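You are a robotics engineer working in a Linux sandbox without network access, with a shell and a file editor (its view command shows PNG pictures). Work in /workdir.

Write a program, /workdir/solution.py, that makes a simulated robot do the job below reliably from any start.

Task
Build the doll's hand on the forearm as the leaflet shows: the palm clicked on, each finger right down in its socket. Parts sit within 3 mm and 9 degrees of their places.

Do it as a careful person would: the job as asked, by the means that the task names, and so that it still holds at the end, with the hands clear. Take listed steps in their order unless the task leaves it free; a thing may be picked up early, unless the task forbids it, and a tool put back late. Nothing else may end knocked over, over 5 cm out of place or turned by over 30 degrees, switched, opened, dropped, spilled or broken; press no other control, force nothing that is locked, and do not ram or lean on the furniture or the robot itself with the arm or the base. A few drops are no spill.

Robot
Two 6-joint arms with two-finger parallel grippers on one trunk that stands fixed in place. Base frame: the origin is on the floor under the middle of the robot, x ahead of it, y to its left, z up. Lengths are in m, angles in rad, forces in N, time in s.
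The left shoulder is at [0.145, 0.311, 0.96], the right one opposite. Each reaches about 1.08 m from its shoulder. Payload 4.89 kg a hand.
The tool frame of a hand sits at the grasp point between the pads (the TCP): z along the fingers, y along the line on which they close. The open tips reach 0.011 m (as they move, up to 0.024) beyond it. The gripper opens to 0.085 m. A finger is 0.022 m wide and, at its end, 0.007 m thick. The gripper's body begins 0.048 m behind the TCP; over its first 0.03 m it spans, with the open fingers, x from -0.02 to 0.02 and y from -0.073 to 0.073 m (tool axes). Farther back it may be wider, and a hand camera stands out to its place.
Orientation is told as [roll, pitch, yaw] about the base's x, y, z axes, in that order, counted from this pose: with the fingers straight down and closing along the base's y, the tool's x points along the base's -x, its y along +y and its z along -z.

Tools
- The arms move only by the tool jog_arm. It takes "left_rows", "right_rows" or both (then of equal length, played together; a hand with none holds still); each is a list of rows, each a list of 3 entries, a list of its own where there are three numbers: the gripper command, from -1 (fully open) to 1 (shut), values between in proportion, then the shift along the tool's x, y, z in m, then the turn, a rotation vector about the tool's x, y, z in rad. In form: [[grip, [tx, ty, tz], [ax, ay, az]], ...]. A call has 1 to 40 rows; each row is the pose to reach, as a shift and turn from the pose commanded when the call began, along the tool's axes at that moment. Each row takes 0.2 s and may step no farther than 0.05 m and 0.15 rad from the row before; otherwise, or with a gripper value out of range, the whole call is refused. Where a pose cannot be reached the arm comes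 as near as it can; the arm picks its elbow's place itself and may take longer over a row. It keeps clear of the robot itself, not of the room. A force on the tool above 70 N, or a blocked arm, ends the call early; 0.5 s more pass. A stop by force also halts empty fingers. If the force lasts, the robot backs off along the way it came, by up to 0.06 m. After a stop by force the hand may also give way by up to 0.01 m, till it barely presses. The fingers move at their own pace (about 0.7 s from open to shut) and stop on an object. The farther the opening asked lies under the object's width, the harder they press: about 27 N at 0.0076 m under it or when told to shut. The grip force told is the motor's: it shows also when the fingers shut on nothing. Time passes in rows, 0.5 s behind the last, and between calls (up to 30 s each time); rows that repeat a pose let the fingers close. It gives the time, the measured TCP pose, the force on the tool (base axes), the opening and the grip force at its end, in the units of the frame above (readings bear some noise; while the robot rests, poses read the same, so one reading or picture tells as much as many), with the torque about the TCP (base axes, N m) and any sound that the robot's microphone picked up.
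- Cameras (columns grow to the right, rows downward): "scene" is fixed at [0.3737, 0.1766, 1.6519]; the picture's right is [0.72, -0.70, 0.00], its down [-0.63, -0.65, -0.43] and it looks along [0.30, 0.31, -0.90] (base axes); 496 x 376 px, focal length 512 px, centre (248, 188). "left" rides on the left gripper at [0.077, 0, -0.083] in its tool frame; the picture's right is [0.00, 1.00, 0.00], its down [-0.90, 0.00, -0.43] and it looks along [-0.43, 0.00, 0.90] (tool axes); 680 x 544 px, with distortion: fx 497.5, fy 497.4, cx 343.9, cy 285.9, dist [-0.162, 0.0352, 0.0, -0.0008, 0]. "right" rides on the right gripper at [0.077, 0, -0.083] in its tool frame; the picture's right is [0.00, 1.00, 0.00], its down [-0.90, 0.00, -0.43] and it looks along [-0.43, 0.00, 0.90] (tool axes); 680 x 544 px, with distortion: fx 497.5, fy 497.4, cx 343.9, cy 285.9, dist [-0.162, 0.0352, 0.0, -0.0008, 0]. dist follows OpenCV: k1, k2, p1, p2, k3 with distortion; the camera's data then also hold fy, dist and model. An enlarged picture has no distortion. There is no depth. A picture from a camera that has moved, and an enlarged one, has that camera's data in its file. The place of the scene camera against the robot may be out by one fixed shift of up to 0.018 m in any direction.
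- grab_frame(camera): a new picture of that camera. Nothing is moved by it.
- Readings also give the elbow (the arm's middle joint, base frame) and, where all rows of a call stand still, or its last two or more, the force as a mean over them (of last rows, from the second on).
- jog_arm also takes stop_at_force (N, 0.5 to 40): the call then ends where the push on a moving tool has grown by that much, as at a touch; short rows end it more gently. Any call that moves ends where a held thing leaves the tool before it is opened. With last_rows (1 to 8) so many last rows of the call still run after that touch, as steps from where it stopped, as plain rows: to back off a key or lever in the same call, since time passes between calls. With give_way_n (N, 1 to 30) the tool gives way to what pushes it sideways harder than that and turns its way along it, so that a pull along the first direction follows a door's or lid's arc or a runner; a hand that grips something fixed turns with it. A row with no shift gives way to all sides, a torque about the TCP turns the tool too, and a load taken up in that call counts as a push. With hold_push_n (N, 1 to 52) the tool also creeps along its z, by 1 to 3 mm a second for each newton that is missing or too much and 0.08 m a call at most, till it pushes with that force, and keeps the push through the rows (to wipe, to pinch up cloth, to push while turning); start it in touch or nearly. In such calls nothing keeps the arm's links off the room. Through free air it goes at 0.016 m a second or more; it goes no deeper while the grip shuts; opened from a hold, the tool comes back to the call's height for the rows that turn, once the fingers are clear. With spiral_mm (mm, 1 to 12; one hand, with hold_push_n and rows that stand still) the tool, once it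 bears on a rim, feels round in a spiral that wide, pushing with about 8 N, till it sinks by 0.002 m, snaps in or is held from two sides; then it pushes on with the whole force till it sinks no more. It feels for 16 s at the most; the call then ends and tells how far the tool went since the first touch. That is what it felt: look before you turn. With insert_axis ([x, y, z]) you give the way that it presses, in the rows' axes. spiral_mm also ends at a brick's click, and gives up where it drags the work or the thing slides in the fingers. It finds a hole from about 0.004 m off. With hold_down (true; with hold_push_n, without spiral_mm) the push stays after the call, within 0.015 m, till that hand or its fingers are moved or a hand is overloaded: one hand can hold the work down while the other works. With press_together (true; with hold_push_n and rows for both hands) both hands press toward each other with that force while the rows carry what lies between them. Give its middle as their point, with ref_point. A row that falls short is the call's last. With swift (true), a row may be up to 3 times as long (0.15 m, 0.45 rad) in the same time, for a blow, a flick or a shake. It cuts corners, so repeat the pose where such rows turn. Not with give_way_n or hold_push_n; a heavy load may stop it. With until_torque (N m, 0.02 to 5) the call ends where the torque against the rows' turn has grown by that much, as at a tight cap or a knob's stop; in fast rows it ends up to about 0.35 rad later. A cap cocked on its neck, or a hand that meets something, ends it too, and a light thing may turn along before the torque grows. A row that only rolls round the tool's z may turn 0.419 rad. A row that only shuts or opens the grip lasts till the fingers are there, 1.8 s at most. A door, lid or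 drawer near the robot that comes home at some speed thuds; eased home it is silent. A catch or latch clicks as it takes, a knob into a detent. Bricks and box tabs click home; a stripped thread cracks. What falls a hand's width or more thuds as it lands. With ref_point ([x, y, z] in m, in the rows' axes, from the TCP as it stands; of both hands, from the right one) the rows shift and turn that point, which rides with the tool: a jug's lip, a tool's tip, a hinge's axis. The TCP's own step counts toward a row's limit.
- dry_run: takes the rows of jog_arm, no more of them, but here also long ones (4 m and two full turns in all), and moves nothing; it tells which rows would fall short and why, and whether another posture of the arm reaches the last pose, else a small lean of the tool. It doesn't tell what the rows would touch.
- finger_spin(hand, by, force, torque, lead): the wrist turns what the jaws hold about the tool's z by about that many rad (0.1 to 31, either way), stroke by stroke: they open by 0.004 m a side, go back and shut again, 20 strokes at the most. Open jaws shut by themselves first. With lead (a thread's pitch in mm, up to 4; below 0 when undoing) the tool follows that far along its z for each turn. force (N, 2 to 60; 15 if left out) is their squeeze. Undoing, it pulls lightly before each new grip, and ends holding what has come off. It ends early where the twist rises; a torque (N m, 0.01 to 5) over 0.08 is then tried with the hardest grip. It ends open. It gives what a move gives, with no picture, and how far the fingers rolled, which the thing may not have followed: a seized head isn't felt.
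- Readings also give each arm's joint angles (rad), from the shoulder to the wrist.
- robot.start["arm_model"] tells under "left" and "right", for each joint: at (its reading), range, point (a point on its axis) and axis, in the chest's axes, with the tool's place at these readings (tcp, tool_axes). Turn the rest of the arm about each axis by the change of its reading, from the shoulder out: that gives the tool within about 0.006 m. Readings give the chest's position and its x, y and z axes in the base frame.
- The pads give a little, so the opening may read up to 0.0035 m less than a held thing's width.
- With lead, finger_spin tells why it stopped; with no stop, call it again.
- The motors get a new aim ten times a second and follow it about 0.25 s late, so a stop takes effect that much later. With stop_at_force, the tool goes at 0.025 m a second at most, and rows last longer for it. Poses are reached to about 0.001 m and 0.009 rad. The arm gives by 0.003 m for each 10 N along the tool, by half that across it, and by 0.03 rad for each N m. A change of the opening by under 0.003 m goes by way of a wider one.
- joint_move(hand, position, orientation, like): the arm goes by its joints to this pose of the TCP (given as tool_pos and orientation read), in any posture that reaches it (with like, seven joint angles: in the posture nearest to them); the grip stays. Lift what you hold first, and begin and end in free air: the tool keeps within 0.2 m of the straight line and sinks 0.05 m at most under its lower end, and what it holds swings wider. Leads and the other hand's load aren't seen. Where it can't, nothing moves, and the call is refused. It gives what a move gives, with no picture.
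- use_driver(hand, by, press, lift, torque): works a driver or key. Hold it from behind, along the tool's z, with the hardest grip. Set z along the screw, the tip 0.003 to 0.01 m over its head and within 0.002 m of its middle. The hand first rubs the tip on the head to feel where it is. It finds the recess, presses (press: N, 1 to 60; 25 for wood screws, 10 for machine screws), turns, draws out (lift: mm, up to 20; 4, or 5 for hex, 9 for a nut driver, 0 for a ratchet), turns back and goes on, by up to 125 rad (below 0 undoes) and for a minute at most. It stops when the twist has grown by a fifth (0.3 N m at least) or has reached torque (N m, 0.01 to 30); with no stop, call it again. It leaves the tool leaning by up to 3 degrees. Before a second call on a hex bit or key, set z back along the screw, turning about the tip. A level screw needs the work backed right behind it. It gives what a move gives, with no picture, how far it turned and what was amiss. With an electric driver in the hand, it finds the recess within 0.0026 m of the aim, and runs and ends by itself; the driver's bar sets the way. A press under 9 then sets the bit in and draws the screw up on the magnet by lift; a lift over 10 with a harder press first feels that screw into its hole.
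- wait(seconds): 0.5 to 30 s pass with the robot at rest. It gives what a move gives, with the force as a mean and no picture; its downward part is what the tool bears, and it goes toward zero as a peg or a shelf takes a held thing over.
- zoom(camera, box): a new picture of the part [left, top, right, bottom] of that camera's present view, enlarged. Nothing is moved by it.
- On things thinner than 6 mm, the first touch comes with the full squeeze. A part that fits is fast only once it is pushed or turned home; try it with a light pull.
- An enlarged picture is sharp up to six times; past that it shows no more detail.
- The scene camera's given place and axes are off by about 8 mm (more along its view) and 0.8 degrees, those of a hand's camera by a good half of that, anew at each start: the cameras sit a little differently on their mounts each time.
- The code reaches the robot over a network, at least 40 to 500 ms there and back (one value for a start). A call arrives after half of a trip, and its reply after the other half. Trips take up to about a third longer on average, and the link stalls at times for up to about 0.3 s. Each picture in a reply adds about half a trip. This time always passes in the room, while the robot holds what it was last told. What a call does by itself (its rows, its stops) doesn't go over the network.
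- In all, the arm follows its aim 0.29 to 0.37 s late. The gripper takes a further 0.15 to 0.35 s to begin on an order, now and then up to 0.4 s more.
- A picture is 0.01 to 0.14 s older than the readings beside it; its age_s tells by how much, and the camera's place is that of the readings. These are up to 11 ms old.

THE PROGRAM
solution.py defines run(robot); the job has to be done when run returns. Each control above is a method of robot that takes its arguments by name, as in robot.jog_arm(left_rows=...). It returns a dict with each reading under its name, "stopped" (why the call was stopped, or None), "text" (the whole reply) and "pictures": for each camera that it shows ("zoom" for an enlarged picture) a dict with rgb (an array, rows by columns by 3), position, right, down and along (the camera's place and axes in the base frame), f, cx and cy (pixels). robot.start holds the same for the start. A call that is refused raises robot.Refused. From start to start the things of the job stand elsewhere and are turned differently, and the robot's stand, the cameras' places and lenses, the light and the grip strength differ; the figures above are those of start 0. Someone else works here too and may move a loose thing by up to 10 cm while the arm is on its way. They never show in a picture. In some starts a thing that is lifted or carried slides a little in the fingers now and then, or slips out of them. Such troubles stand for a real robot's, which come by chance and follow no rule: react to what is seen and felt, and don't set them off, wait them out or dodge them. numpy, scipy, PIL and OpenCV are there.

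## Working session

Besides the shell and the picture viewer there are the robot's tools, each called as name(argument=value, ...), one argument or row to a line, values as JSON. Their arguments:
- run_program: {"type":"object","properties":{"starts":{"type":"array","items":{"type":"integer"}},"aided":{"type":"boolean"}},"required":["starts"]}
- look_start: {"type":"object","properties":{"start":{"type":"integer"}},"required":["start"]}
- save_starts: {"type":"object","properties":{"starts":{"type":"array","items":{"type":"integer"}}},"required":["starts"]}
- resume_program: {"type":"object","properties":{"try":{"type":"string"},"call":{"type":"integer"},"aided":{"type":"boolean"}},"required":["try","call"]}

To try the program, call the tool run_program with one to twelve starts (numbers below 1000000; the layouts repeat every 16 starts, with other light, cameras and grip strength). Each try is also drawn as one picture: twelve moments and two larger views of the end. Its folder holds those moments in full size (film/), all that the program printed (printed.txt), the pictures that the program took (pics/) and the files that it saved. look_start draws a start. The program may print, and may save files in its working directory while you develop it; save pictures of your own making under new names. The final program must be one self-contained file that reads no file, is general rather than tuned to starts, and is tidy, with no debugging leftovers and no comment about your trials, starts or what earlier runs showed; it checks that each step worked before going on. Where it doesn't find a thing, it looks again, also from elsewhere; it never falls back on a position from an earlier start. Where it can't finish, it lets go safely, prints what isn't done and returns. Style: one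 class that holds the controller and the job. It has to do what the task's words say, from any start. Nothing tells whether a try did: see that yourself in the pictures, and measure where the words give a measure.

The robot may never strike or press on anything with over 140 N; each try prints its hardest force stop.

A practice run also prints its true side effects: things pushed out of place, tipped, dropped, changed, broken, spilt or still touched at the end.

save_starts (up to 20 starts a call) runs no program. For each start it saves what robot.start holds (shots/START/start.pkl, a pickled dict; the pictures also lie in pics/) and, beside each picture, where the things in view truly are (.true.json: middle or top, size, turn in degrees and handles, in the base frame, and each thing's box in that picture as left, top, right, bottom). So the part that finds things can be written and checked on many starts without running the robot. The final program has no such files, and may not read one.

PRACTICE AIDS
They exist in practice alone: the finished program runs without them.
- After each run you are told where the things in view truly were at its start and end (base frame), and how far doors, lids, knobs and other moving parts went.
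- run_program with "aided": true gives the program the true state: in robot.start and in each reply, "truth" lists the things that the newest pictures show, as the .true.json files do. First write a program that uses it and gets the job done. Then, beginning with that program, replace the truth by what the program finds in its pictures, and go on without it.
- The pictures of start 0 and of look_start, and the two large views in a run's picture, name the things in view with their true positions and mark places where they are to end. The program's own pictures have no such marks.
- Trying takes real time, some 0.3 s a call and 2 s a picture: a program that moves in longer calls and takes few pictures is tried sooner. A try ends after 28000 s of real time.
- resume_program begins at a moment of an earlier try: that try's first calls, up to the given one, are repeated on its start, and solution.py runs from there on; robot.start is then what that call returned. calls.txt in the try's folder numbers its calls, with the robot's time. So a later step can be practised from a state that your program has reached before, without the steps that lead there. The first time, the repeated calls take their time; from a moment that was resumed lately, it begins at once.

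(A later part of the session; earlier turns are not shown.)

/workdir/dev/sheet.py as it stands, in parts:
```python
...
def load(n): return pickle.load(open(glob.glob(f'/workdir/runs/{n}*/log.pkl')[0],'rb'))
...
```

View /workdir/v/a.png

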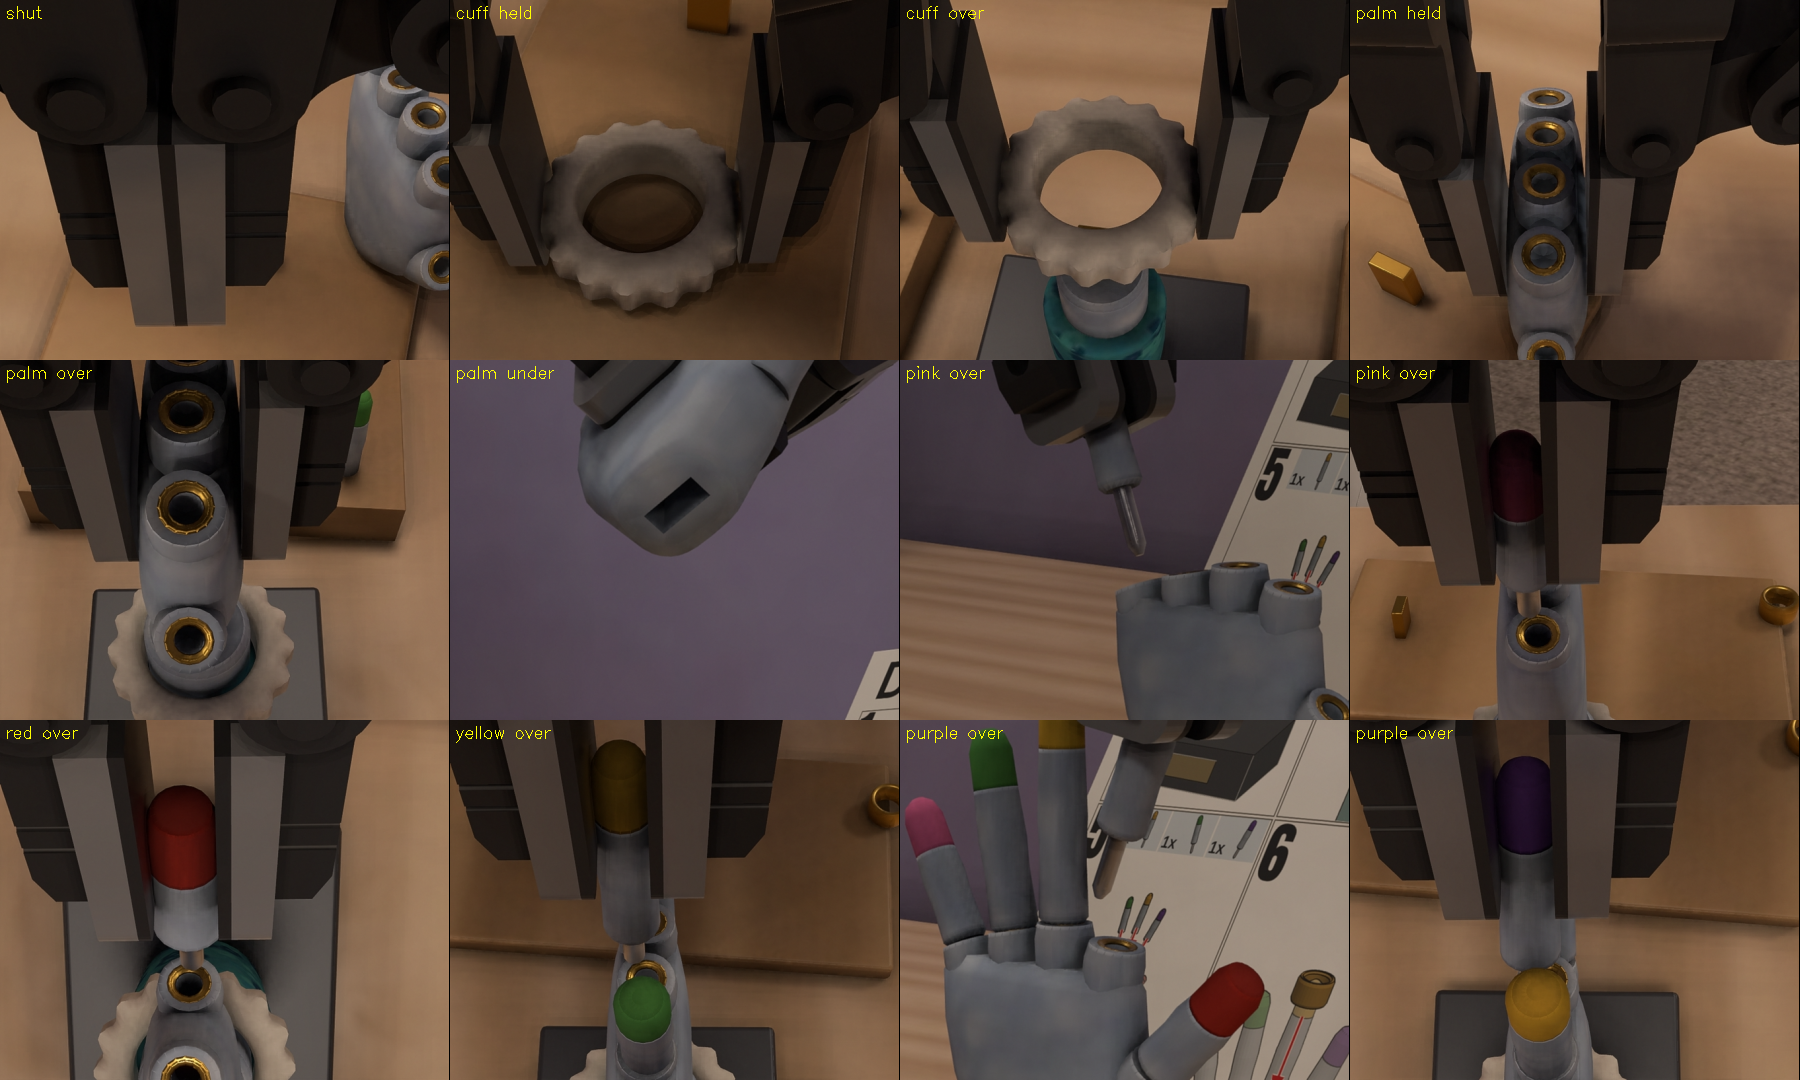

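View /workdir/v/scenes0.png

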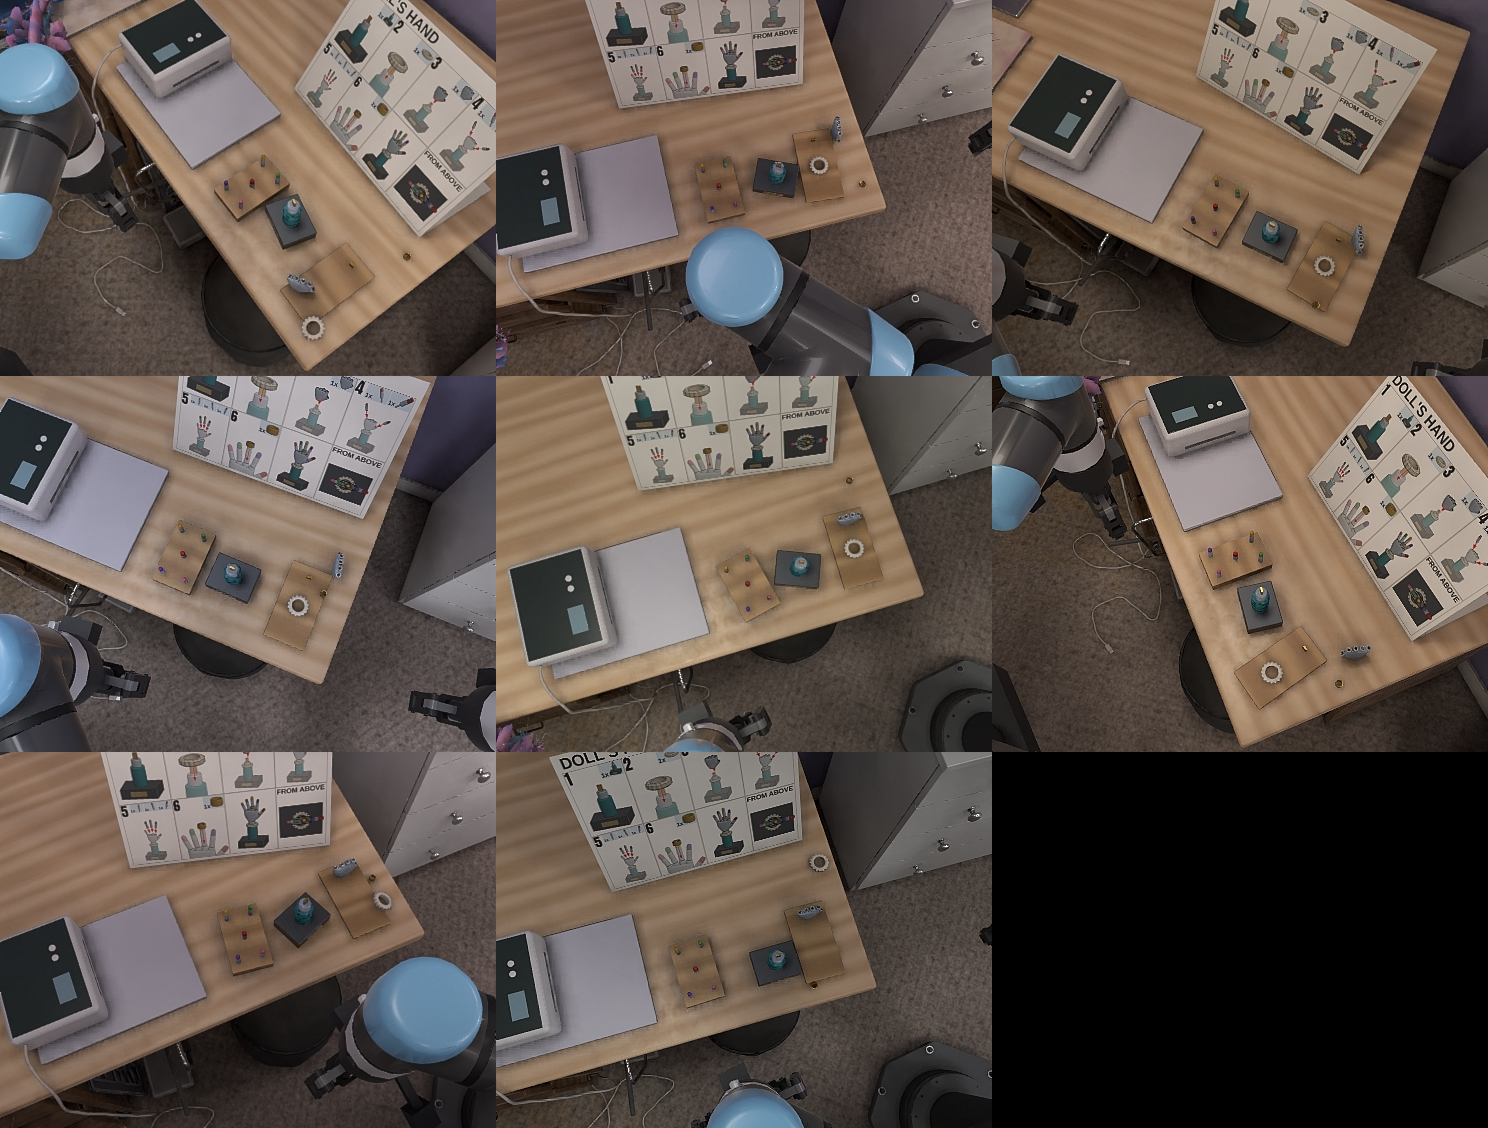

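```bash
cd /workdir && df -h . | tail -1; du -sh runs/*; ls runs/010_start2 runs/010_start2/pics | head -30; cat runs/010_start2/pics/$(ls runs/010_start2/pics | grep json | head -3 | tail -1); echo; python3 - <<'E'
import pickle,numpy as np
s=pickle.load(open('shots/2/start.pkl','rb'))
for k,v in s.items():
    if k=='pictures':
        for n,p in v.items(): print(n,{a:(b if a!='rgb' else b.shape) for a,b in p.items()})
    elif k in('text','arm_model'): print(k,str(v)[:900])
    else: print(k,v)
import json
for i in range(16):
    T={}
    for c in('scene','left','right'):
        for t in json.load(open(f'shots/{i}/pics/000_{c}.true.json'))['things']: T[t['name']]=t
    print(i,*[f"{n.split()[-1]}:{T[n]['centre']},{T[n]['yaw']:.0f},{T[n]['tilt']}" for n in('forearm stand','doll palm','lace cuff','gold ring') if n in T])
E
```

```text
/dev/vda        252G  1.6G   80G   2% /
1.2M	runs/002_start1
8.0M	runs/003_start11
7.9M	runs/004_start2
23M	runs/005_start2
25M	runs/006_start2
5.3M	runs/007_start3
33M	runs/008_start2
41M	runs/009_start2
34M	runs/010_start2
runs/010_start2:
calls.txt
dbg.txt
film
film.png
log.pkl
pics
printed.txt
solution.py

runs/010_start2/pics:
055_zoom.json
055_zoom.png
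077_zoom.json
077_zoom.png
078_zoom.json
078_zoom.png
090_zoom.json
090_zoom.png
094_zoom.json
094_zoom.png
113_zoom.json
113_zoom.png
114_zoom.json
114_zoom.png
126_zoom.json
126_zoom.png
129_zoom.json
129_zoom.png
145_zoom.json
{"position": [0.6857, 0.5116, 0.9634], "right": [0.9887, -0.1497, -0.0036], "down": [-0.1, -0.6777, 0.7284], "along": [-0.1115, -0.7199, -0.685], "f": 1455.7, "cx": 355.9, "cy": 96.2, "age_s": 0.017}
stopped None
text t: 0.0
left_tool_pos: [0.4117, 0.6294, 1.086]
left_orientation: [0.0, 0.0, 0.0]
left_force: [0.8, 1.2, -0.6]
left_moment: [-0.02, -0.03, 0.01]
left_opening: 0.0849
left_grip_force: 0.0
left_joint angles: [-0.869, -0.244, 0.0, 1.929, 1.684, 1.571, -0.869]
left_elbow: [-0.0008, 0.3369, 1.3714]
right_tool_pos: [0.4653, 0.0905, 1.0458]
right_orientation: [0.0, 0.0, 0.0]
right_force: [0.1, -0.4, -0.2]
right_moment: [0.02, 0.0, 0.02]
right_opening: 0.085
right_grip_force: 0.0
right_joint angles: [0.693, 0.367, 0.0, 1.382, 1.747, 1.571, 0.693]
right_elbow: [0.1725, -0.3181, 1.3551]
chest position: [-0.0002, -0.0, 0.9601]
chest axes: [[1.0, 0.0004, 0.0], [-0.0004, 1.0, 0.0], [0.0, 0.0, 1.0]]
t 0.0
left_tool_pos [0.4117, 0.6294, 1.086]
left_orientation [0.0, 0.0, 0.0]
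left_force [0.8, 1.2, -0.6]
left_moment [-0.02, -0.03, 0.01]
left_opening 0.0849
left_grip_force 0.0
left_joint angles [-0.869, -0.244, 0.0, 1.929, 1.684, 1.571, -0.869]
left_elbow [-0.0008, 0.3369, 1.3714]
right_tool_pos [0.4653, 0.0905, 1.0458]
right_orientation [0.0, 0.0, 0.0]
right_force [0.1, -0.4, -0.2]
right_moment [0.02, 0.0, 0.02]
right_opening 0.085
right_grip_force 0.0
right_joint angles [0.693, 0.367, 0.0, 1.382, 1.747, 1.571, 0.693]
right_elbow [0.1725, -0.3181, 1.3551]
chest position [-0.0002, -0.0, 0.9601]
chest axes [[1.0, 0.0004, 0.0], [-0.0004, 1.0, 0.0], [0.0, 0.0, 1.0]]
scene {'position': array([0.4073, 0.3651, 1.7172]), 'right': array([ 0.2931, -0.9561,  0.    ]), 'down': array([-0.8967, -0.2749, -0.347 ]), 'along': array([ 0.3317,  0.1017, -0.9379]), 'f': 507.6, 'cx': 248.0, 'cy': 188.0, 'age_s': 0.038, 'rgb': (376, 496, 3)}
right {'position': array([0.3883, 0.0917, 1.1299]), 'right': array([-1.9e-03,  1.0e+00, -5.0e-04]), 'down': array([0.9024, 0.0019, 0.4309]), 'along': array([ 4.309e-01,  3.000e-04, -9.024e-01]), 'f': 497.5, 'cx': 343.9, 'cy': 285.9, 'fy': 497.4, 'dist': array([-0.162 ,  0.0352,  0.    , -0.0008,  0.    ]), 'model': 'radial', 'age_s': 0.019, 'rgb': (544, 680, 3)}
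left {'position': array([0.3333, 0.6291, 1.1683]), 'right': array([-0.0016,  1.    ,  0.    ]), 'down': array([0.9026, 0.0013, 0.4304]), 'along': array([ 4.304e-01,  7.000e-04, -9.026e-01]), 'f': 497.5, 'cx': 343.9, 'cy': 285.9, 'fy': 497.4, 'dist': array([-0.162 ,  0.0352,  0.    , -0.0008,  0.    ]), 'model': 'radial', 'age_s': 0.046, 'rgb': (544, 680, 3)}
arm_model {'left': {'at': [-0.86935, -0.24382, 0.0, 1.92824, 1.68494, 1.57132, -0.86935], 'range': [[-2.96706, 2.96706], [-1.65806, 1.95477], [0.0, 0.0], [0.03491, 2.86234], [-1.15192, 4.76475], [-2.96706, 2.96706], [-3.05433, 3.05433]], 'point': [[0.06, 0.42, 0.0], [0.1654, 0.3309, 0.0], [0.1654, 0.3309, 0.0], [-0.0009, 0.3371, 0.4124], [0.2505, 0.6346, 0.368], [0.3475, 0.5527, 0.368], [0.412, 0.6291, 0.268]], 'axis': [[0.0, 0.0, -1.0], [-0.7639, 0.6453, 0.0], [0.0, 0.0, 0.0], [-0.7639, 0.6453, 0.0], [0.7639, -0.6453, 0.0], [0.6453, 0.7639, 0.0005], [0.0001, -0.0007, 1.0]], 'slides': [False, False, False, False, False, False, False], 'tcp': [0.412, 0.6292, 0.126], 'tool_axes': [[-1.0, 0.0, 0.0001], [0.0, 1.0, 0.0007], [-0.0001, 0.0007, -1.0]]}, 'right': {'at': [0.69255, 0.36565, 0.0, 1.3816, 1.74742, 1.5708, 0.6922], 'range': [[-2.96706, 2.96706], [-1.65806, 1.95477], [0.0, 0.0], [0.03491, 2.8623
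0 stand:[0.681, 0.385, 0.783],-113,0 palm:[0.6, 0.283, 0.762],-69,0 cuff:[0.563, 0.218, 0.74],-9,18 ring:[0.79, 0.181, 0.734],141,0
1 stand:[0.621, 0.335, 0.783],-123,0 palm:[0.664, 0.17, 0.754],159,0 cuff:[0.611, 0.238, 0.743],-104,0 ring:[0.538, 0.167, 0.734],-43,0
2 stand:[0.662, 0.373, 0.783],-99,0 palm:[0.7, 0.207, 0.762],-165,0 cuff:[0.637, 0.256, 0.743],-104,0 ring:[0.56, 0.255, 0.742],32,0
3 stand:[0.627, 0.423, 0.783],-100,0 palm:[0.698, 0.229, 0.754],3,0 cuff:[0.604, 0.288, 0.743],-99,0 ring:[0.639, 0.245, 0.742],66,0
4 stand:[0.663, 0.391, 0.783],-121,0 palm:[0.711, 0.251, 0.762],-101,0 cuff:[0.653, 0.266, 0.743],-101,0 ring:[0.789, 0.203, 0.734],-48,0
5 stand:[0.634, 0.415, 0.783],-107,0 palm:[0.737, 0.245, 0.754],155,0 cuff:[0.585, 0.293, 0.743],162,0 ring:[0.683, 0.212, 0.734],-165,0
6 stand:[0.656, 0.37, 0.783],-78,0 palm:[0.698, 0.24, 0.762],-99,0 cuff:[0.604, 0.211, 0.741],114,24 ring:[0.659, 0.193, 0.734],120,0
7 stand:[0.598, 0.381, 0.783],-98,0 palm:[0.663, 0.275, 0.762],-99,0 cuff:[0.757, 0.202, 0.735],60,0 ring:[0.527, 0.329, 0.738],14,41
8 stand:[0.604, 0.39, 0.783],-124,0 palm:[0.659, 0.274, 0.762],-101,0 cuff:[0.567, 0.238, 0.739],14,15 ring:[0.593, 0.291, 0.742],-28,0
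9 stand:[0.656, 0.389, 0.783],-98,0 palm:[0.678, 0.205, 0.762],-110,0 cuff:[0.606, 0.262, 0.743],103,0 ring:[0.798, 0.171, 0.734],-70,0
10 stand:[0.664, 0.376, 0.783],-68,0 palm:[0.771, 0.177, 0.754],-139,0 cuff:[0.605, 0.219, 0.743],-4,0 ring:[0.576, 0.293, 0.742],-3,0
11 stand:[0.825, 0.206, 0.783],-162,0 palm:[0.787, -0.021, 0.754],49,0 cuff:[0.717, 0.071, 0.74],-175,16 ring:[0.66, 0.122, 0.734],-22,0
12 stand:[0.627, 0.337, 0.783],-99,0 palm:[0.686, 0.19, 0.762],-106,0 cuff:[0.63, 0.211, 0.743],-106,0 ring:[0.55, 0.199, 0.742],-169,0
13 stand:[0.65, 0.373, 0.783],-106,0 palm:[0.714, 0.201, 0.762],-86,0 cuff:[0.604, 0.265, 0.743],80,0 ring:[0.585, 0.202, 0.734],-23,0
14 stand:[0.657, 0.376, 0.783],-110,0 palm:[0.677, 0.185, 0.754],-61,0 cuff:[0.77, 0.185, 0.735],-126,0 ring:[0.573, 0.344, 0.734],142,0
15 stand:[0.844, 0.199, 0.783],-175,0 palm:[0.752, 0.052, 0.762],-73,0 cuff:[0.69, 0.07, 0.735],127,0 ring:[0.709, 0.184, 0.742],140,0
```

```bash
mkdir -p /workdir/dev && cd /workdir && cat > dev/survey.py <<'E'
import numpy as np, pickle, cv2, sys
from scipy.spatial.transform import Rotation as Rot
MM=1e-3
def rot(v): return Rot.from_rotvec(v).as_matrix()
def pose(p=(0,0,0),R=np.eye(3)):
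    T=np.eye(4); T[:3,:3]=R; T[:3,3]=p; return T
def shift(x,y,z): return pose((x,y,z))
def turn(x,y,z): return pose(R=rot([x,y,z]))
inv=np.linalg.inv
DOWN=pose(R=np.diag([-1.,1,-1]))
ca,sa=0.9025,0.4307
CAM=pose([0.077,0,-0.083],np.array([[0,1,0],[-ca,0,-sa],[-sa,0,ca]]).T)
def yaw_of(T):
    R=T[:3,:3]@DOWN[:3,:3]
    return np.arctan2(R[1,0]-R[0,1],R[0,0]+R[1,1])
FING=dict(pink=(42,-18.35,42.2,-21.5),red=(40,27.45,25.3,42),green=(50,-6.2,45.6,-10.5),yellow=(55,6.14,48,0),purple=(48,18.5,45.2,11.8))
class Survey:
    def __init__(s,robot):
        s.robot=robot; s.T={}; s.log=[]; s.grip=-1; s.take(robot.start); s.aim=s.tool.copy()
    def take(s,r):
        for t in r.get('truth') or []: s.T[t['name']]=dict(t,at=r.get('t'))
        if 'left_tool_pos' in r:
            s.r=r; s.tool=pose(r['left_tool_pos'],Rot.from_euler('xyz',r['left_orientation']).as_matrix())@DOWN
        return r
    def th(s,n):
        return next(t for k,t in s.T.items() if n in k)
    def jog(s,path,**kw):
        rows=[]
        for T in path:
            D=inv(s.aim)@T; rows.append([s.grip,D[:3,3].tolist(),Rot.from_matrix(D[:3,:3]).as_rotvec().tolist()])
        r=s.take(s.robot.jog_arm(left_rows=rows,**kw))
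        E=inv(path[-1])@s.tool; w=Rot.from_matrix(E[:3,:3]).as_rotvec()
        print('  jog t=%.1f'%r['t'],len(rows),'err',np.round(E[:3,3]*1e3,1),np.round(w*1e3),'F',r['left_force'],'op',r['left_opening'],r['stopped'] or '',r.get('heard',''))
        if r['stopped'] or np.linalg.norm(E[:3,3])>0.004: s.aim=s.tool.copy(); print('    TEXT',r['text'][:300].replace('\n',' | ')) if np.linalg.norm(E[:3,3])>0.02 else 0
        elif kw: s.aim=path[-1]
        else: s.aim=path[-1]@pose(0.3*E[:3,3],rot(0.3*w))
        return r
    def move(s,T,step=0.035,hold=2,**kw):
        A=s.aim; a,b=yaw_of(A),yaw_of(T)
        la,lb=[Rot.from_matrix((X@DOWN@turn(0,0,-y))[:3,:3]).as_rotvec() for X,y in((A,a),(T,b))]
        ang=abs(b-a)+np.linalg.norm(lb-la)
        n=int(1.3*max(np.linalg.norm(T[:3,3]-A[:3,3])/step,ang/0.125))+1
        u=np.arange(1,n+1)/n; u=0.55*u+0.45*(0.5-0.5*np.cos(np.pi*u))
        path=[pose(A[:3,3]+k*(T[:3,3]-A[:3,3]),rot(la+k*(lb-la)))@turn(0,0,a+k*(b-a))@DOWN for k in u]+[T]*hold
        while path:
            k=len(path) if len(path)<=24 else 20
            r=s.jog(path[:k],**kw); path=path[k:]
            if r['stopped']: break
        return r
    def opening(s,w,n=3):
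        s.grip=float(np.clip(1-2*w/0.085,-1,1)); return s.jog([s.aim]*n)
    def view(s,P,yaw,lean,dist,roll=0):
        T=turn(0,0,yaw)@turn(roll,0,0)@turn(0,np.arcsin(sa)-lean,0)@DOWN
        return shift(*P)@T@inv(CAM@shift(0,0,dist))@CAM@inv(CAM) if 0 else shift(*(np.array(P)-(T@CAM@shift(0,0,dist))[:3,3]))@T
    def rec(s,tag,pic,r):
        pic=dict(pic); pic['png']=cv2.imencode('.png',pic.pop('rgb'))[1]
        s.log.append(dict(tag=tag,pic=pic,tool=s.tool.copy(),T={k:dict(v) for k,v in s.T.items()},seen=[t['name'] for t in r.get('truth') or []],op=s.r['left_opening'],t=s.r['t']))
    def zoom(s,P,k,tag):
        q=inv(s.tool@CAM)@np.r_[P,1]; x,y=q[:2]/q[2]; r2=x*x+y*y; g=1-0.162*r2+0.035*r2*r2
        w,h=340/k,272/k; u=np.clip(344+497.5*x*g,w,680-w); v=np.clip(286+497.5*y*g,h,544-h)
        r=s.take(s.robot.zoom(camera='left',box=[int(u-w),int(v-h),int(u+w),int(v+h)]))
        s.rec(tag,r['pictures']['zoom'],r)
    def inhand(s,n,tag):
        t=s.th(n); print('   HELD',n,tag,np.round((inv(s.tool)@np.r_[t['centre'],1])[:3]*1e3,1),'tilt',t['tilt'],'yaw',t['yaw'],'z',t['foot_top_z'],'op',s.r['left_opening'])
    def part(s,n):
        t=s.th(n); T=pose(t['centre'],rot([0,0,np.radians(t['yaw'])]))
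        return T@shift(-0.0037 if n=='palm' else 0,0,-t['size'][2]/2)
    def above(s,T,z=0.93):
        A=s.aim.copy()
        if A[2,3]<z-0.01: A[2,3]=z; s.move(A,hold=0)
        B=T.copy(); B[2,3]=max(z,B[2,3]); s.move(B,hold=0)
    def job(s,n,yaw,height,width,seat,free,reach,force,yaw2=None):
        print('=====',n)
        s.opening(width,1)
        P=s.part(n); s.above(s.view(P[:3,3],0,0.3,0.25)); s.move(s.view(P[:3,3],0,0.3,0.25)); s.zoom(P[:3,3]+[0,0,height-0.02],2.5,n+' look')
        for i in range(4):
            P=s.part(n); y=yaw(P); G=shift(*P[:3,3])@turn(0,0,y)@shift(0,0,height)@DOWN
            if n in('cuff','ring'): G[2,3]=max(G[2,3],s.th(n)['foot_top_z'][0]+height,0.738+height if s.th(n)['tilt']>5 else 0)
            s.above(G); s.move(G@shift(0,0,-0.04)); s.zoom(P[:3,3]+[0,0,max(height-0.02,0.005)],3,n+' pre')
            d=np.linalg.norm(s.part(n)[:3,3]-P[:3,3])
            if d<0.002: break
            print('   MOVED',n,np.round((s.part(n)-P)[:3,3]*1e3))
        s.move(G,step=0.02,stop_at_force=8); s.opening(0,4)
        mid=lambda: (s.tool@[0,0,0.03,1])[:3]
        s.zoom(mid(),3,n+' held'); s.inhand(n,'held')
        s.jog([s.aim@shift(0,0,-0.003*i) for i in range(1,8)]); s.move(s.aim@shift(0,0,-0.04)); s.zoom(mid(),3,n+' lifted'); s.inhand(n,'lifted')
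        S=s.part('stand'); H=inv(s.tool)@s.part(n)
        if n!='palm': H=shift(*H[:3,3])@DOWN@turn(0,0,0 if yaw2 is None else yaw2)
        V=s.view((S@[0,0,0.12,1])[:3],yaw_of(S@seat@inv(H)),0.3,0.2); s.above(V,0.97); s.move(V); s.zoom((S@[0,0,0.125,1])[:3],2,n+' stand'); s.inhand(n,'stand')
        S2=s.part('stand')
        if np.linalg.norm(S2-S)>0.03 or np.linalg.norm((S2-S)[:3,3])>0.002: print('   MOVED stand',np.round((S2-S)[:3,3]*1e3))
        if s.r['left_opening']<0.004: print('   LOST',n); return
        G=S2@seat@inv(H); s.move(S2@seat@shift(0,0,reach+0.02)@inv(H),hold=0); s.move(S2@seat@shift(0,0,reach)@inv(H)); s.zoom(mid()+s.tool[:3,2]*0.01,3,n+' hover'); s.inhand(n,'hover')
        if s.r['left_opening']<0.004: print('   LOST',n); return
        r=s.move(S2@seat@shift(0,0,-0.003)@inv(H),step=0.003,hold=0,stop_at_force=force)
        print('   DEPTH',n,np.round((inv(S2@seat)@s.tool@H)[:3,3]*1e3,1))
        s.zoom(mid()+s.tool[:3,2]*0.01,3,n+' in'); s.inhand(n,'in')
        s.opening(free); s.move(s.aim@shift(0,0,-0.06),step=0.02)
        print('   NOW',n,np.round((inv(S2@seat)@s.part(n))[:3,3]*1e3,1))
    def run(s):
        for c,p in s.robot.start['pictures'].items(): s.rec('start '+c,p,s.robot.start)
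        r=s.robot.dry_run(left_rows=[[-1,[0,0,0],[0,0,2.0]],[-1,[0,0,0],[0,0,3.1]],[-1,[0,0,0.5],[0,0,0]],[-1,[1.5,0,0],[0,0,0]]]); print('DRY',r)
        r=s.robot.dry_run(left_rows=[[-1,[0,0,0.1],[0,0,0.5]]]); print('DRY',r)
        S=s.part('stand'); top=S[:3,3]+[0,0,0.1]
        s.move(s.view(S[:3,3],0,0.15,0.36)); s.zoom(S[:3,3],1,'over')
        for yaw,lean,dist,roll in[(0,0,0.22,0),(-1.2,0.1,0.17,0),(-1.2,0.75,0.2,0),(0,0.8,0.24,0),(1.2,0.75,0.17,0),(1.2,0,0.2,0)]:
            s.move(s.view(top,yaw,lean,dist),hold=3); s.zoom(top-[0,0,0.02],3,'cal')
        s.opening(0); s.zoom((s.tool@[0,0,0.01,1])[:3],4,'pads')
        wrap=lambda a:(a+np.pi)%(2*np.pi)-np.pi
        sy=lambda: np.radians(s.th('stand')['yaw'])
        def away(n):
            best=None
            for y in np.radians(np.arange(-90,91,15)):
                e=np.array([-np.sin(y),np.cos(y)]); c=np.array(s.th(n)['centre'][:2])
                d=min(np.linalg.norm(c+k*e-s.th(o)['centre'][:2])-r for o,r in(('palm',.025),('ring',.007),('stand',.055)) if o!=n for k in(-.04,-.02,.02,.04))
                d=min(d,0.035)-0.003*abs(y)
                if best is None or d>best[0]: best=(d,y)
            return best[1]
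        s.job('cuff',lambda P:away('cuff'),0.024,0.055,shift(0,0,0.074)@turn(0,0,-sy()),0.055,0.04,5)
        def palm_yaw(P):
            y=np.arctan2(P[1,0],P[0,0])
            return min((wrap(y+k) for k in(0,np.pi)),key=lambda a:max(abs(a),abs(wrap(a-y+sy()))))
        s.job('palm',palm_yaw,0.046,0.035,shift(0,0,0.092),0.035,0.02,14)
        for n,(L,x,z,a) in FING.items():
            seat=shift(x*MM,0,(92+z)*MM)@turn(0,np.radians(a),0)@shift(0,0,-0.013)
            s.job(n,lambda P:wrap(sy()+np.pi),L*MM+0.009,0.025,seat,0.02,0.018,6,np.pi)
        s.job('ring',lambda P:away('ring'),0.025,0.03,shift(6.14*MM,0,0.14),0.024,0.048,4,np.pi)
        S=s.part('stand')
        for yaw,lean in[(0,0.8),(0.6,0.5)]:
            s.move(s.view(S[:3,3]+[0,0,0.14],yaw,lean,0.24)); s.zoom(S[:3,3]+[0,0,0.14],3,'end')
def run(robot):
    np.set_printoptions(suppress=True,precision=4,linewidth=170)
    out=sys.stdout; sys.stdout=open('dbg.txt','w'); s=Survey(robot)
    try: s.run()
    except Exception:
        import traceback; traceback.print_exc(file=sys.stdout)
    finally:
        pickle.dump(s.log,open('log.pkl','wb')); sys.stdout.close(); sys.stdout=out
E
cp dev/survey.py solution.py
```

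```text
(no output)
```

run_program(
  starts=[3],
  aided=true,
)

```text
start 3: the program ran to its end; ended at 348 s after 216 calls; force stops 0; side effects: none; picture: runs/011_start3/film.png
truly, at the start (base frame, m): forearm stand middle [0.627, 0.423, 0.783], turned -100.0 degrees; lace cuff middle [0.604, 0.288, 0.743], turned -99.0 degrees; purple-tipped finger middle [0.605, 0.557, 0.761], turned -99.0 degrees; pink-tipped finger middle [0.598, 0.51, 0.758], turned -99.0 degrees; red-tipped thumb middle [0.646, 0.527, 0.757], turned -99.0 degrees; yellow-tipped finger middle [0.694, 0.543, 0.764], turned -99.0 degrees; green-tipped finger middle [0.687, 0.496, 0.762], turned -99.0 degrees; gold ring middle [0.639, 0.245, 0.742], turned 66.0 degrees; doll palm middle [0.698, 0.229, 0.754], turned 3.0 degrees; small parts board middle [0.608, 0.288, 0.74], turned -99.0 degrees; finger rack middle [0.646, 0.527, 0.74], turned -99.0 degrees
truly, at the end (base frame, m): forearm stand middle [0.627, 0.422, 0.783], turned -100.0 degrees; lace cuff middle [0.628, 0.423, 0.809], turned -83.0 degrees; purple-tipped finger middle [0.696, 0.398, 0.734], turned -137.0 degrees; pink-tipped finger middle [0.631, 0.444, 0.872], turned -113.0 degrees; red-tipped thumb middle [0.646, 0.527, 0.757], turned -99.0 degrees; yellow-tipped finger middle [0.626, 0.417, 0.885], turned -109.0 degrees; green-tipped finger middle [0.629, 0.431, 0.88], turned -94.0 degrees; gold ring middle [0.626, 0.416, 0.874], turned 145.0 degrees; doll palm middle [0.627, 0.418, 0.846], turned -100.0 degrees; small parts board middle [0.608, 0.288, 0.74], turned -99.0 degrees; finger rack middle [0.646, 0.527, 0.74], turned -99.0 degrees; hand leaflet middle [0.933, 0.393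, 0.863], turned -98.0 degrees
```

```bash
cd /workdir; grep -v "^  jog" runs/011_start3/dbg.txt | cut -c1-700; grep -A22 "== red" runs/011_start3/dbg.txt
```

```text
DRY {'stopped': None, 'text': 'left hand would fall short: row 2, 3, 4 (row 2: joint 6 at its end (1 is at the shoulder); short by 0.002 m and 0.716 rad; no clear posture reaches the last pose from here)', 'left hand would fall short': 'row 2, 3, 4 (row 2: joint 6 at its end (1 is at the shoulder); short by 0.002 m and 0.716 rad; no clear posture reaches the last pose from here)', 'truth': [{'name': 'forearm stand', 'centre': [0.627, 0.423, 0.783], 'size': [0.09, 0.07, 0.107], 'yaw': -100.0, 'tilt': 0, 'foot_top_z': [0.73, 0.837]}, {'name': 'lace cuff', 'centre': [0.604, 0.288, 0.743], 'size': [0.039, 0.039, 0.01], 'yaw': -99.0, 'tilt': 0, 'foot_top_z': [0.738, 0.748]}, {'name': 'purple-tipp
DRY {'stopped': None, 'text': 'every row is in reach', 'every row is in reach': '', 'truth': [{'name': 'forearm stand', 'centre': [0.627, 0.423, 0.783], 'size': [0.09, 0.07, 0.107], 'yaw': -100.0, 'tilt': 0, 'foot_top_z': [0.73, 0.837]}, {'name': 'lace cuff', 'centre': [0.604, 0.288, 0.743], 'size': [0.039, 0.039, 0.01], 'yaw': -99.0, 'tilt': 0, 'foot_top_z': [0.738, 0.748]}, {'name': 'purple-tipped finger', 'centre': [0.605, 0.557, 0.761], 'size': [0.008, 0.008, 0.048], 'yaw': -99.0, 'tilt': 0, 'foot_top_z': [0.737, 0.785]}, {'name': 'pink-tipped finger', 'centre': [0.598, 0.51, 0.758], 'size': [0.008, 0.008, 0.042], 'yaw': -99.0, 'tilt': 0, 'foot_top_z': [0.737, 0.779]}, {'name': 'red-tipp
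===== cuff
   HELD cuff held [ 0.  -0.2 16.1] tilt 2 yaw -98.0 z [0.739, 0.751] op 0.0387
   HELD cuff lifted [-0.1  0.1 16.2] tilt 2 yaw -98.0 z [0.8, 0.812] op 0.0387
   HELD cuff stand [ 0.1 -0.5 16. ] tilt 9 yaw -83.0 z [0.924, 0.941] op 0.0387
   HELD cuff hover [ 0.4 -0.4 15.9] tilt 2 yaw -83.0 z [0.842, 0.854] op 0.0387
   DEPTH cuff [ 0.7 -0.5  0.9]
   HELD cuff in [ 0.6 -0.4 15.6] tilt 2 yaw -83.0 z [0.804, 0.815] op 0.0387
   NOW cuff [ 0.  -1.   0.5]
===== palm
   HELD palm held [-3.8  0.  21.6] tilt 0 yaw 3.0 z [0.73, 0.778] op 0.0166
   HELD palm lifted [-4.1  0.  21.9] tilt 0 yaw 3.0 z [0.79, 0.838] op 0.0166
   HELD palm stand [-4.  -0.2 21.3] tilt 8 yaw -100.0 z [0.897, 0.953] op 0.0166
   HELD palm hover [-3.9 -0.3 20.8] tilt 0 yaw -100.0 z [0.841, 0.89] op 0.0166
   DEPTH palm [0.7 0.2 0.1]
   HELD palm in [-3.7  0.5 21.5] tilt 0 yaw -100.0 z [0.822, 0.87] op 0.0166
   NOW palm [0.2 0.7 0.5]
===== pink
   HELD pink held [ 0.2 -0.7 29.7] tilt 2 yaw -99.0 z [0.737, 0.779] op 0.0081
   HELD pink lifted [-0.1 -0.7 29.6] tilt 1 yaw -99.0 z [0.798, 0.84] op 0.0081
   HELD pink stand [-0.4 -0.3 29.7] tilt 8 yaw -99.0 z [0.898, 0.941] op 0.0081
   HELD pink hover [-0.2  0.3 30.2] tilt 21 yaw -99.0 z [0.867, 0.91] op 0.0081
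   DEPTH pink [0.  0.6 0.5]
   HELD pink in [ 0.2  0.5 29.3] tilt 21 yaw -99.0 z [0.851, 0.893] op 0.0081
   NOW pink [-7.5  0.3  2.3]
===== red
   HELD red held [ 1.1  0.3 48. ] tilt 0 yaw -99.0 z [0.737, 0.777] op 0.0
   HELD red lifted [  0.9   0.3 108.6] tilt 0 yaw -99.0 z [0.737, 0.777] op 0.0
   HELD red stand [-127.1   -1.1  175.4] tilt 0 yaw -99.0 z [0.737, 0.777] op 0.0
   LOST red
===== green
   HELD green held [ 0.2  0.5 34.2] tilt 1 yaw -99.0 z [0.737, 0.787] op 0.0083
   HELD green lifted [-0.2  0.7 33.7] tilt 1 yaw -99.0 z [0.799, 0.849] op 0.0083
   HELD green stand [ 0.1  0.3 33.6] tilt 8 yaw -99.0 z [0.888, 0.939] op 0.0083
   HELD green hover [ 0.   0.5 34.4] tilt 11 yaw -99.0 z [0.871, 0.922] op 0.0083
   DEPTH green [0.3 0.3 1.1]
   HELD green in [-0.1  0.3 33.7] tilt 11 yaw -99.0 z [0.854, 0.905] op 0.0083
   NOW green [-4.2  0.6  1.5]
===== yellow
   HELD yellow held [ 0.5  0.5 35.4] tilt 1 yaw -99.0 z [0.737, 0.792] op 0.0084
   HELD yellow lifted [ 0.6  0.5 36.1] tilt 1 yaw -99.0 z [0.798, 0.853] op 0.0084
   HELD yellow stand [ 0.4  0.1 35.8] tilt 8 yaw -99.0 z [0.884, 0.94] op 0.0084
   HELD yellow hover [ 0.7  0.1 35.8] tilt 1 yaw -99.0 z [0.875, 0.93] op 0.0084
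   DEPTH yellow [-0.2 -0.   0.3]
   HELD yellow in [ 0.6  0.3 35.4] tilt 0 yaw -99.0 z [0.857, 0.912] op 0.0084
   NOW yellow [-0.1  0.1  1. ]
===== purple
   HELD purple held [-0.8  0.3 33. ] tilt 1 yaw -99.0 z [0.737, 0.785] op 0.0085
   HELD purple lifted [-1.1  0.  33.3] tilt 1 yaw -99.0 z [0.798, 0.846] op 0.0085
   HELD purple stand [-1.5 -0.1 33.2] tilt 6 yaw -99.0 z [0.89, 0.939] op 0.0085
   HELD purple hover [-2.7  0.  32.7] tilt 20 yaw -101.0 z [0.884, 0.932] op 0.0085
    TEXT t: 293.3 | left_tool_pos: [0.6252, 0.3958, 0.9397] | left_orientation: [-0.005, -0.222, 1.396] | left_force: [-0.1, 2.7, 1.8] | left_moment: [0.08, 0.02, -0.01] | left_opening: 0.0085 | left_grip_force: 23.1 | left_joint angles: [-0.105, 0.257, 0.0, 1.855, 2.18, 1.782, 1.283] | left_elbow: [0.1683, 0.4242, 1.3726] | 
   DEPTH purple [-8.5  3.3 28.9]
   HELD purple in [-3.1  0.2 33.2] tilt 21 yaw -101.0 z [0.884, 0.932] op 0.0085
   NOW purple [  26.3   72.3 -141.6]
===== ring
   HELD ring held [-0.4 -0.1 20.9] tilt 0 yaw 66.0 z [0.738, 0.746] op 0.0141
   HELD ring lifted [ 0.1 -0.2 21.1] tilt 0 yaw 66.0 z [0.799, 0.807] op 0.0141
   HELD ring stand [ 0.1 -0.1 21.2] tilt 8 yaw 145.0 z [0.921, 0.932] op 0.0141
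   HELD ring hover [-0.1 -0.5 21. ] tilt 0 yaw 145.0 z [0.918, 0.926] op 0.0141
   DEPTH ring [-0.2  0.2  0.2]
   HELD ring in [ 0.2 -0.1 20.8] tilt 0 yaw 145.0 z [0.87, 0.878] op 0.0141
   NOW ring [-0.1  0.1  0.5]
===== red
  jog t=152.5 1 err [-0.2  1.   0.2] [ 0. -0. -0.] F [-0.3, 0.2, 0.5] op 0.0246  
  jog t=157.1 19 err [-0.2 -0.8 -0.2] [2. 3. 2.] F [-0.5, 0.0, -0.5] op 0.0246  
  jog t=158.7 4 err [-0.6 -0.6  0.1] [2. 3. 2.] F [-0.4, 0.2, -0.2] op 0.0246  
  jog t=160.2 2 err [ 0.  -0.5  1.1] [1. 2. 1.] F [0.1, 0.2, -1.2] op 0.0246  
  jog t=164.3 17 err [0.2 1.  0.2] [ 0. -2.  0.] F [0.3, 0.1, -0.2] op 0.0246  
  jog t=166.3 6 err [-0.2  1.5  0.1] [ 0. -2.  1.] F [-0.1, -1.3, 0.7] op 0.0246  
  jog t=168.7 5 err [ -0.7  -0.5 -18.6] [4. 9. 2.] F [-0.4, -0.3, 1.0] op 0.0246 stopped in row 3 (left hand): the force on the tool changed by as much as was asked; the commanded pose now lies on the row's line, as far along as the tool got 
  jog t=170.9 4 err [-0.4  0.3 -0.4] [-2. -9. -7.] F [0.9, -0.2, -0.3] op 0.0  
   HELD red held [ 1.1  0.3 48. ] tilt 0 yaw -99.0 z [0.737, 0.777] op 0.0
  jog t=173.4 7 err [ 1.2  0.1 -0.6] [-3. -6. -5.] F [0.0, 0.2, 0.1] op 0.0  
  jog t=175.0 4 err [-0.1 -0.   0.3] [-2. -4. -3.] F [-0.4, 1.0, -1.3] op 0.0  
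   HELD red lifted [  0.9   0.3 108.6] tilt 0 yaw -99.0 z [0.737, 0.777] op 0.0
  jog t=176.9 4 err [-0.3 -0.2 -1.4] [ 0. -3. -2.] F [-0.9, 0.7, -0.8] op 0.0  
  jog t=178.5 4 err [ 1.8  1.1 -1. ] [-0. -0.  3.] F [0.4, -1.2, -0.4] op 0.0  
  jog t=179.9 3 err [ 0.2  0.7 -1.5] [-0. -1.  2.] F [0.1, 0.2, 0.6] op 0.0  
   HELD red stand [-127.1   -1.1  175.4] tilt 0 yaw -99.0 z [0.737, 0.777] op 0.0
   LOST red
===== green
  jog t=181.8 1 err [ 0.1  0.5 -0.9] [-0. -1.  2.] F [0.2, -0.1, -0.9] op 0.0247  
  jog t=186.0 17 err [-0.3 -0.6  1.4] [0. 1. 0.] F [0.8, 0.4, 0.1] op 0.0247  
  jog t=187.6 4 err [-1.5 -1.8  0.6] [ 1. -0. -4.] F [-0.4, 0.0, -0.3] op 0.0247  
  jog t=189.1 2 err [-0.4 -0.4  1.7] [ 0. -0. -3.] F [0.3, 0.6, 0.2] op 0.0247  
```

View /workdir/runs/011_start3/film.png

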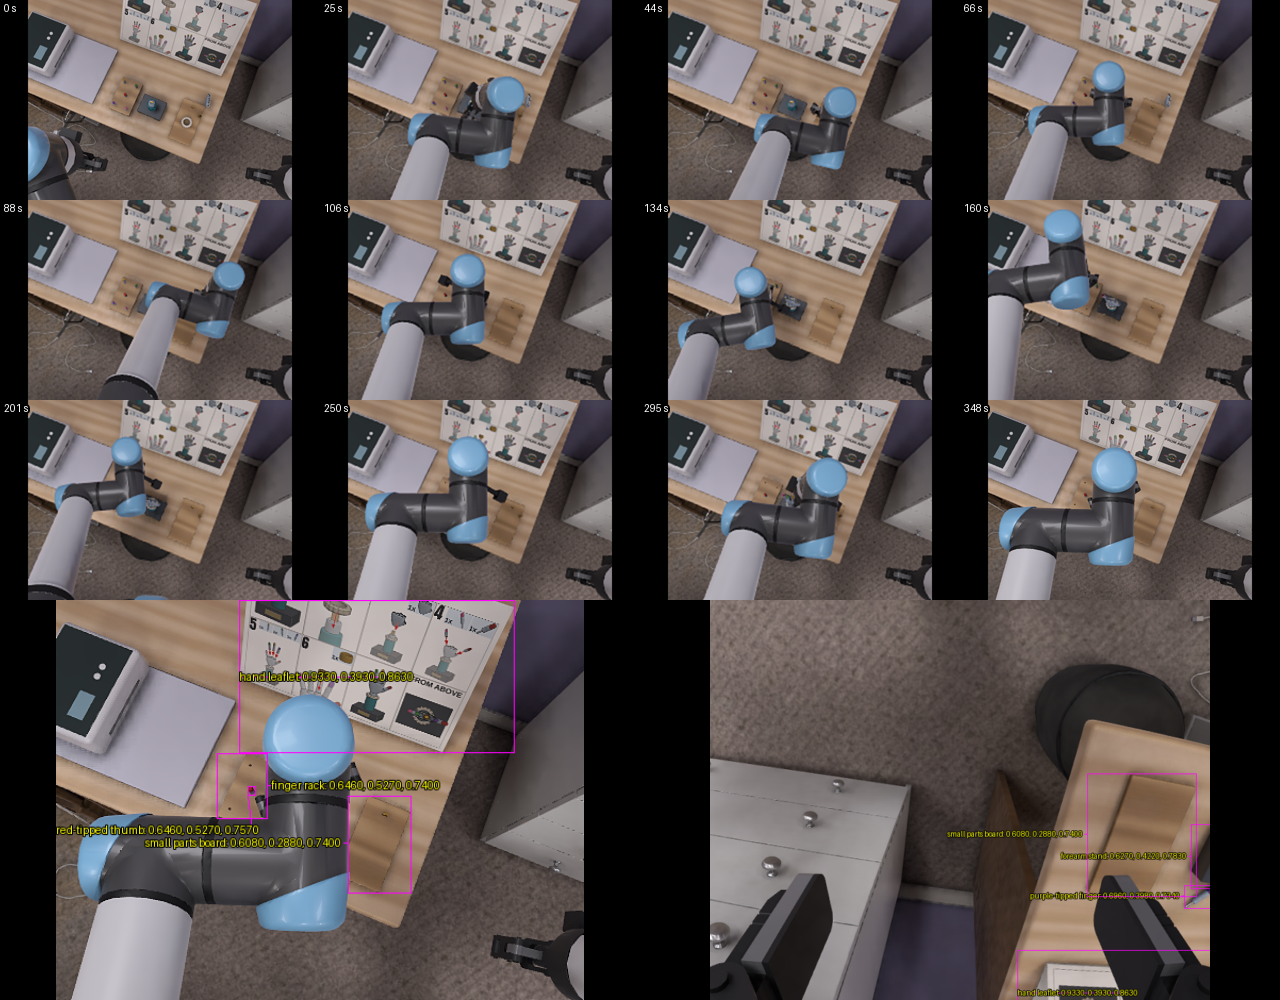

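```bash
cd /workdir && grep -A32 "== purple" runs/011_start3/dbg.txt | cut -c1-230 | tail -21; cat > dev/sheet.py <<'E'
import sys,pickle,numpy as np,cv2,glob
def sheet(ims,tags,out='/workdir/v/a.png',cols=3,w=600,flip=False):
    h=int(w*0.8); T=[]
    for im,t in zip(ims,tags):
        if flip: im=im[::-1,::-1]
        s=min(w/im.shape[1],h/im.shape[0])
        a=cv2.resize(np.ascontiguousarray(im),None,fx=s,fy=s,interpolation=cv2.INTER_AREA if s<1 else cv2.INTER_CUBIC)
        b=np.zeros((h,w,3),np.uint8); b[:a.shape[0],:a.shape[1]]=a[:h,:w]
        cv2.putText(b,str(t),(5,16),0,0.5,(255,255,0),1); T.append(b)
    while len(T)%cols: T.append(np.zeros((h,w,3),np.uint8))
    cv2.imwrite(out,np.vstack([np.hstack(T[i:i+cols]) for i in range(0,len(T),cols)])[...,::-1])
def load(n):
    L=pickle.load(open(glob.glob(f'/workdir/runs/{n}*/log.pkl')[0],'rb'))
    return L
def rgb(e):
    p=e['pic']
    return p['rgb'] if 'rgb' in p else cv2.imdecode(p['png'],1)
if __name__=='__main__':
    import re
    S=[(n,i,e) for n in sys.argv[1].split(',') for i,e in enumerate(load(n)) if re.search(sys.argv[2],e['tag'])]
    cols=int(sys.argv[3]) if len(sys.argv)>3 else 3; w=int(sys.argv[4]) if len(sys.argv)>4 else 600
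    sheet([rgb(e) for _,_,e in S],[f"{n}:{i} {e['tag']}" for n,i,e in S],'/workdir/v/a.png',cols,w,True)
E
python3 dev/sheet.py 011 "purple|red (pre|held)|over$|ring (lif|hov|in)|pads" 5 380
```

```text
   HELD purple lifted [-1.1  0.  33.3] tilt 1 yaw -99.0 z [0.798, 0.846] op 0.0085
  jog t=284.9 5 err [ 0.5 -0.5  1.2] [-1.  1.  0.] F [0.3, 0.0, 0.2] op 0.0085  
  jog t=286.7 5 err [1.7 3.2 2.4] [-0. -2.  3.] F [-0.4, 0.8, -0.1] op 0.0085  
  jog t=288.2 3 err [-0.4 -1.6  0.1] [-0. -4.  3.] F [-0.6, 0.2, -0.4] op 0.0085  
   HELD purple stand [-1.5 -0.1 33.2] tilt 6 yaw -99.0 z [0.89, 0.939] op 0.0085
  jog t=290.0 4 err [-2.4 -1.3 -2. ] [ 2. -4.  2.] F [2.1, 3.1, 3.0] op 0.0085  
  jog t=291.5 3 err [ -5.3  -2.4 -11.1] [ 5. -9.  0.] F [0.2, 5.0, 24.3] op 0.0085  
   HELD purple hover [-2.7  0.  32.7] tilt 20 yaw -101.0 z [0.884, 0.932] op 0.0085
  jog t=293.3 15 err [ -7.6  -3.  -31.9] [  5. -16.   0.] F [-0.1, 2.7, 1.8] op 0.0085 stopped in row 4 (left hand): the force on the tool changed by as much as was asked; the commanded pose now lies on the row's line, as far alon
    TEXT t: 293.3 | left_tool_pos: [0.6252, 0.3958, 0.9397] | left_orientation: [-0.005, -0.222, 1.396] | left_force: [-0.1, 2.7, 1.8] | left_moment: [0.08, 0.02, -0.01] | left_opening: 0.0085 | left_grip_force: 23.1 | left_joint 
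   DEPTH purple [-8.5  3.3 28.9]
   HELD purple in [-3.1  0.2 33.2] tilt 21 yaw -101.0 z [0.884, 0.932] op 0.0085
  jog t=295.3 3 err [ 1.4 -0.2  0.7] [ 6.  9. -0.] F [0.2, 0.6, -0.8] op 0.02  thud
  jog t=297.3 6 err [0.7 1.5 0.1] [ 4.  6. -0.] F [0.0, -0.5, 0.5] op 0.02  
   NOW purple [  26.3   72.3 -141.6]
===== ring
  jog t=298.7 1 err [0.5 1.1 0.1] [ 3.  4. -0.] F [-0.5, 0.6, 1.1] op 0.03  
  jog t=303.1 18 err [-2.  -0.9  0.9] [ 2.  2. -2.] F [1.1, -0.4, -0.4] op 0.03  
  jog t=304.7 4 err [ 0.  -1.3  0.4] [ 2.  2. -2.] F [-0.3, 1.1, -0.1] op 0.03  
  jog t=306.2 2 err [-0.3 -0.5  1.1] [ 2. -1. -1.] F [0.2, -0.8, -0.7] op 0.03  
  jog t=307.5 2 err [ 0.  -0.6 -0.2] [ 0.  4. -2.] F [0.1, 0.2, -0.2] op 0.03  
```

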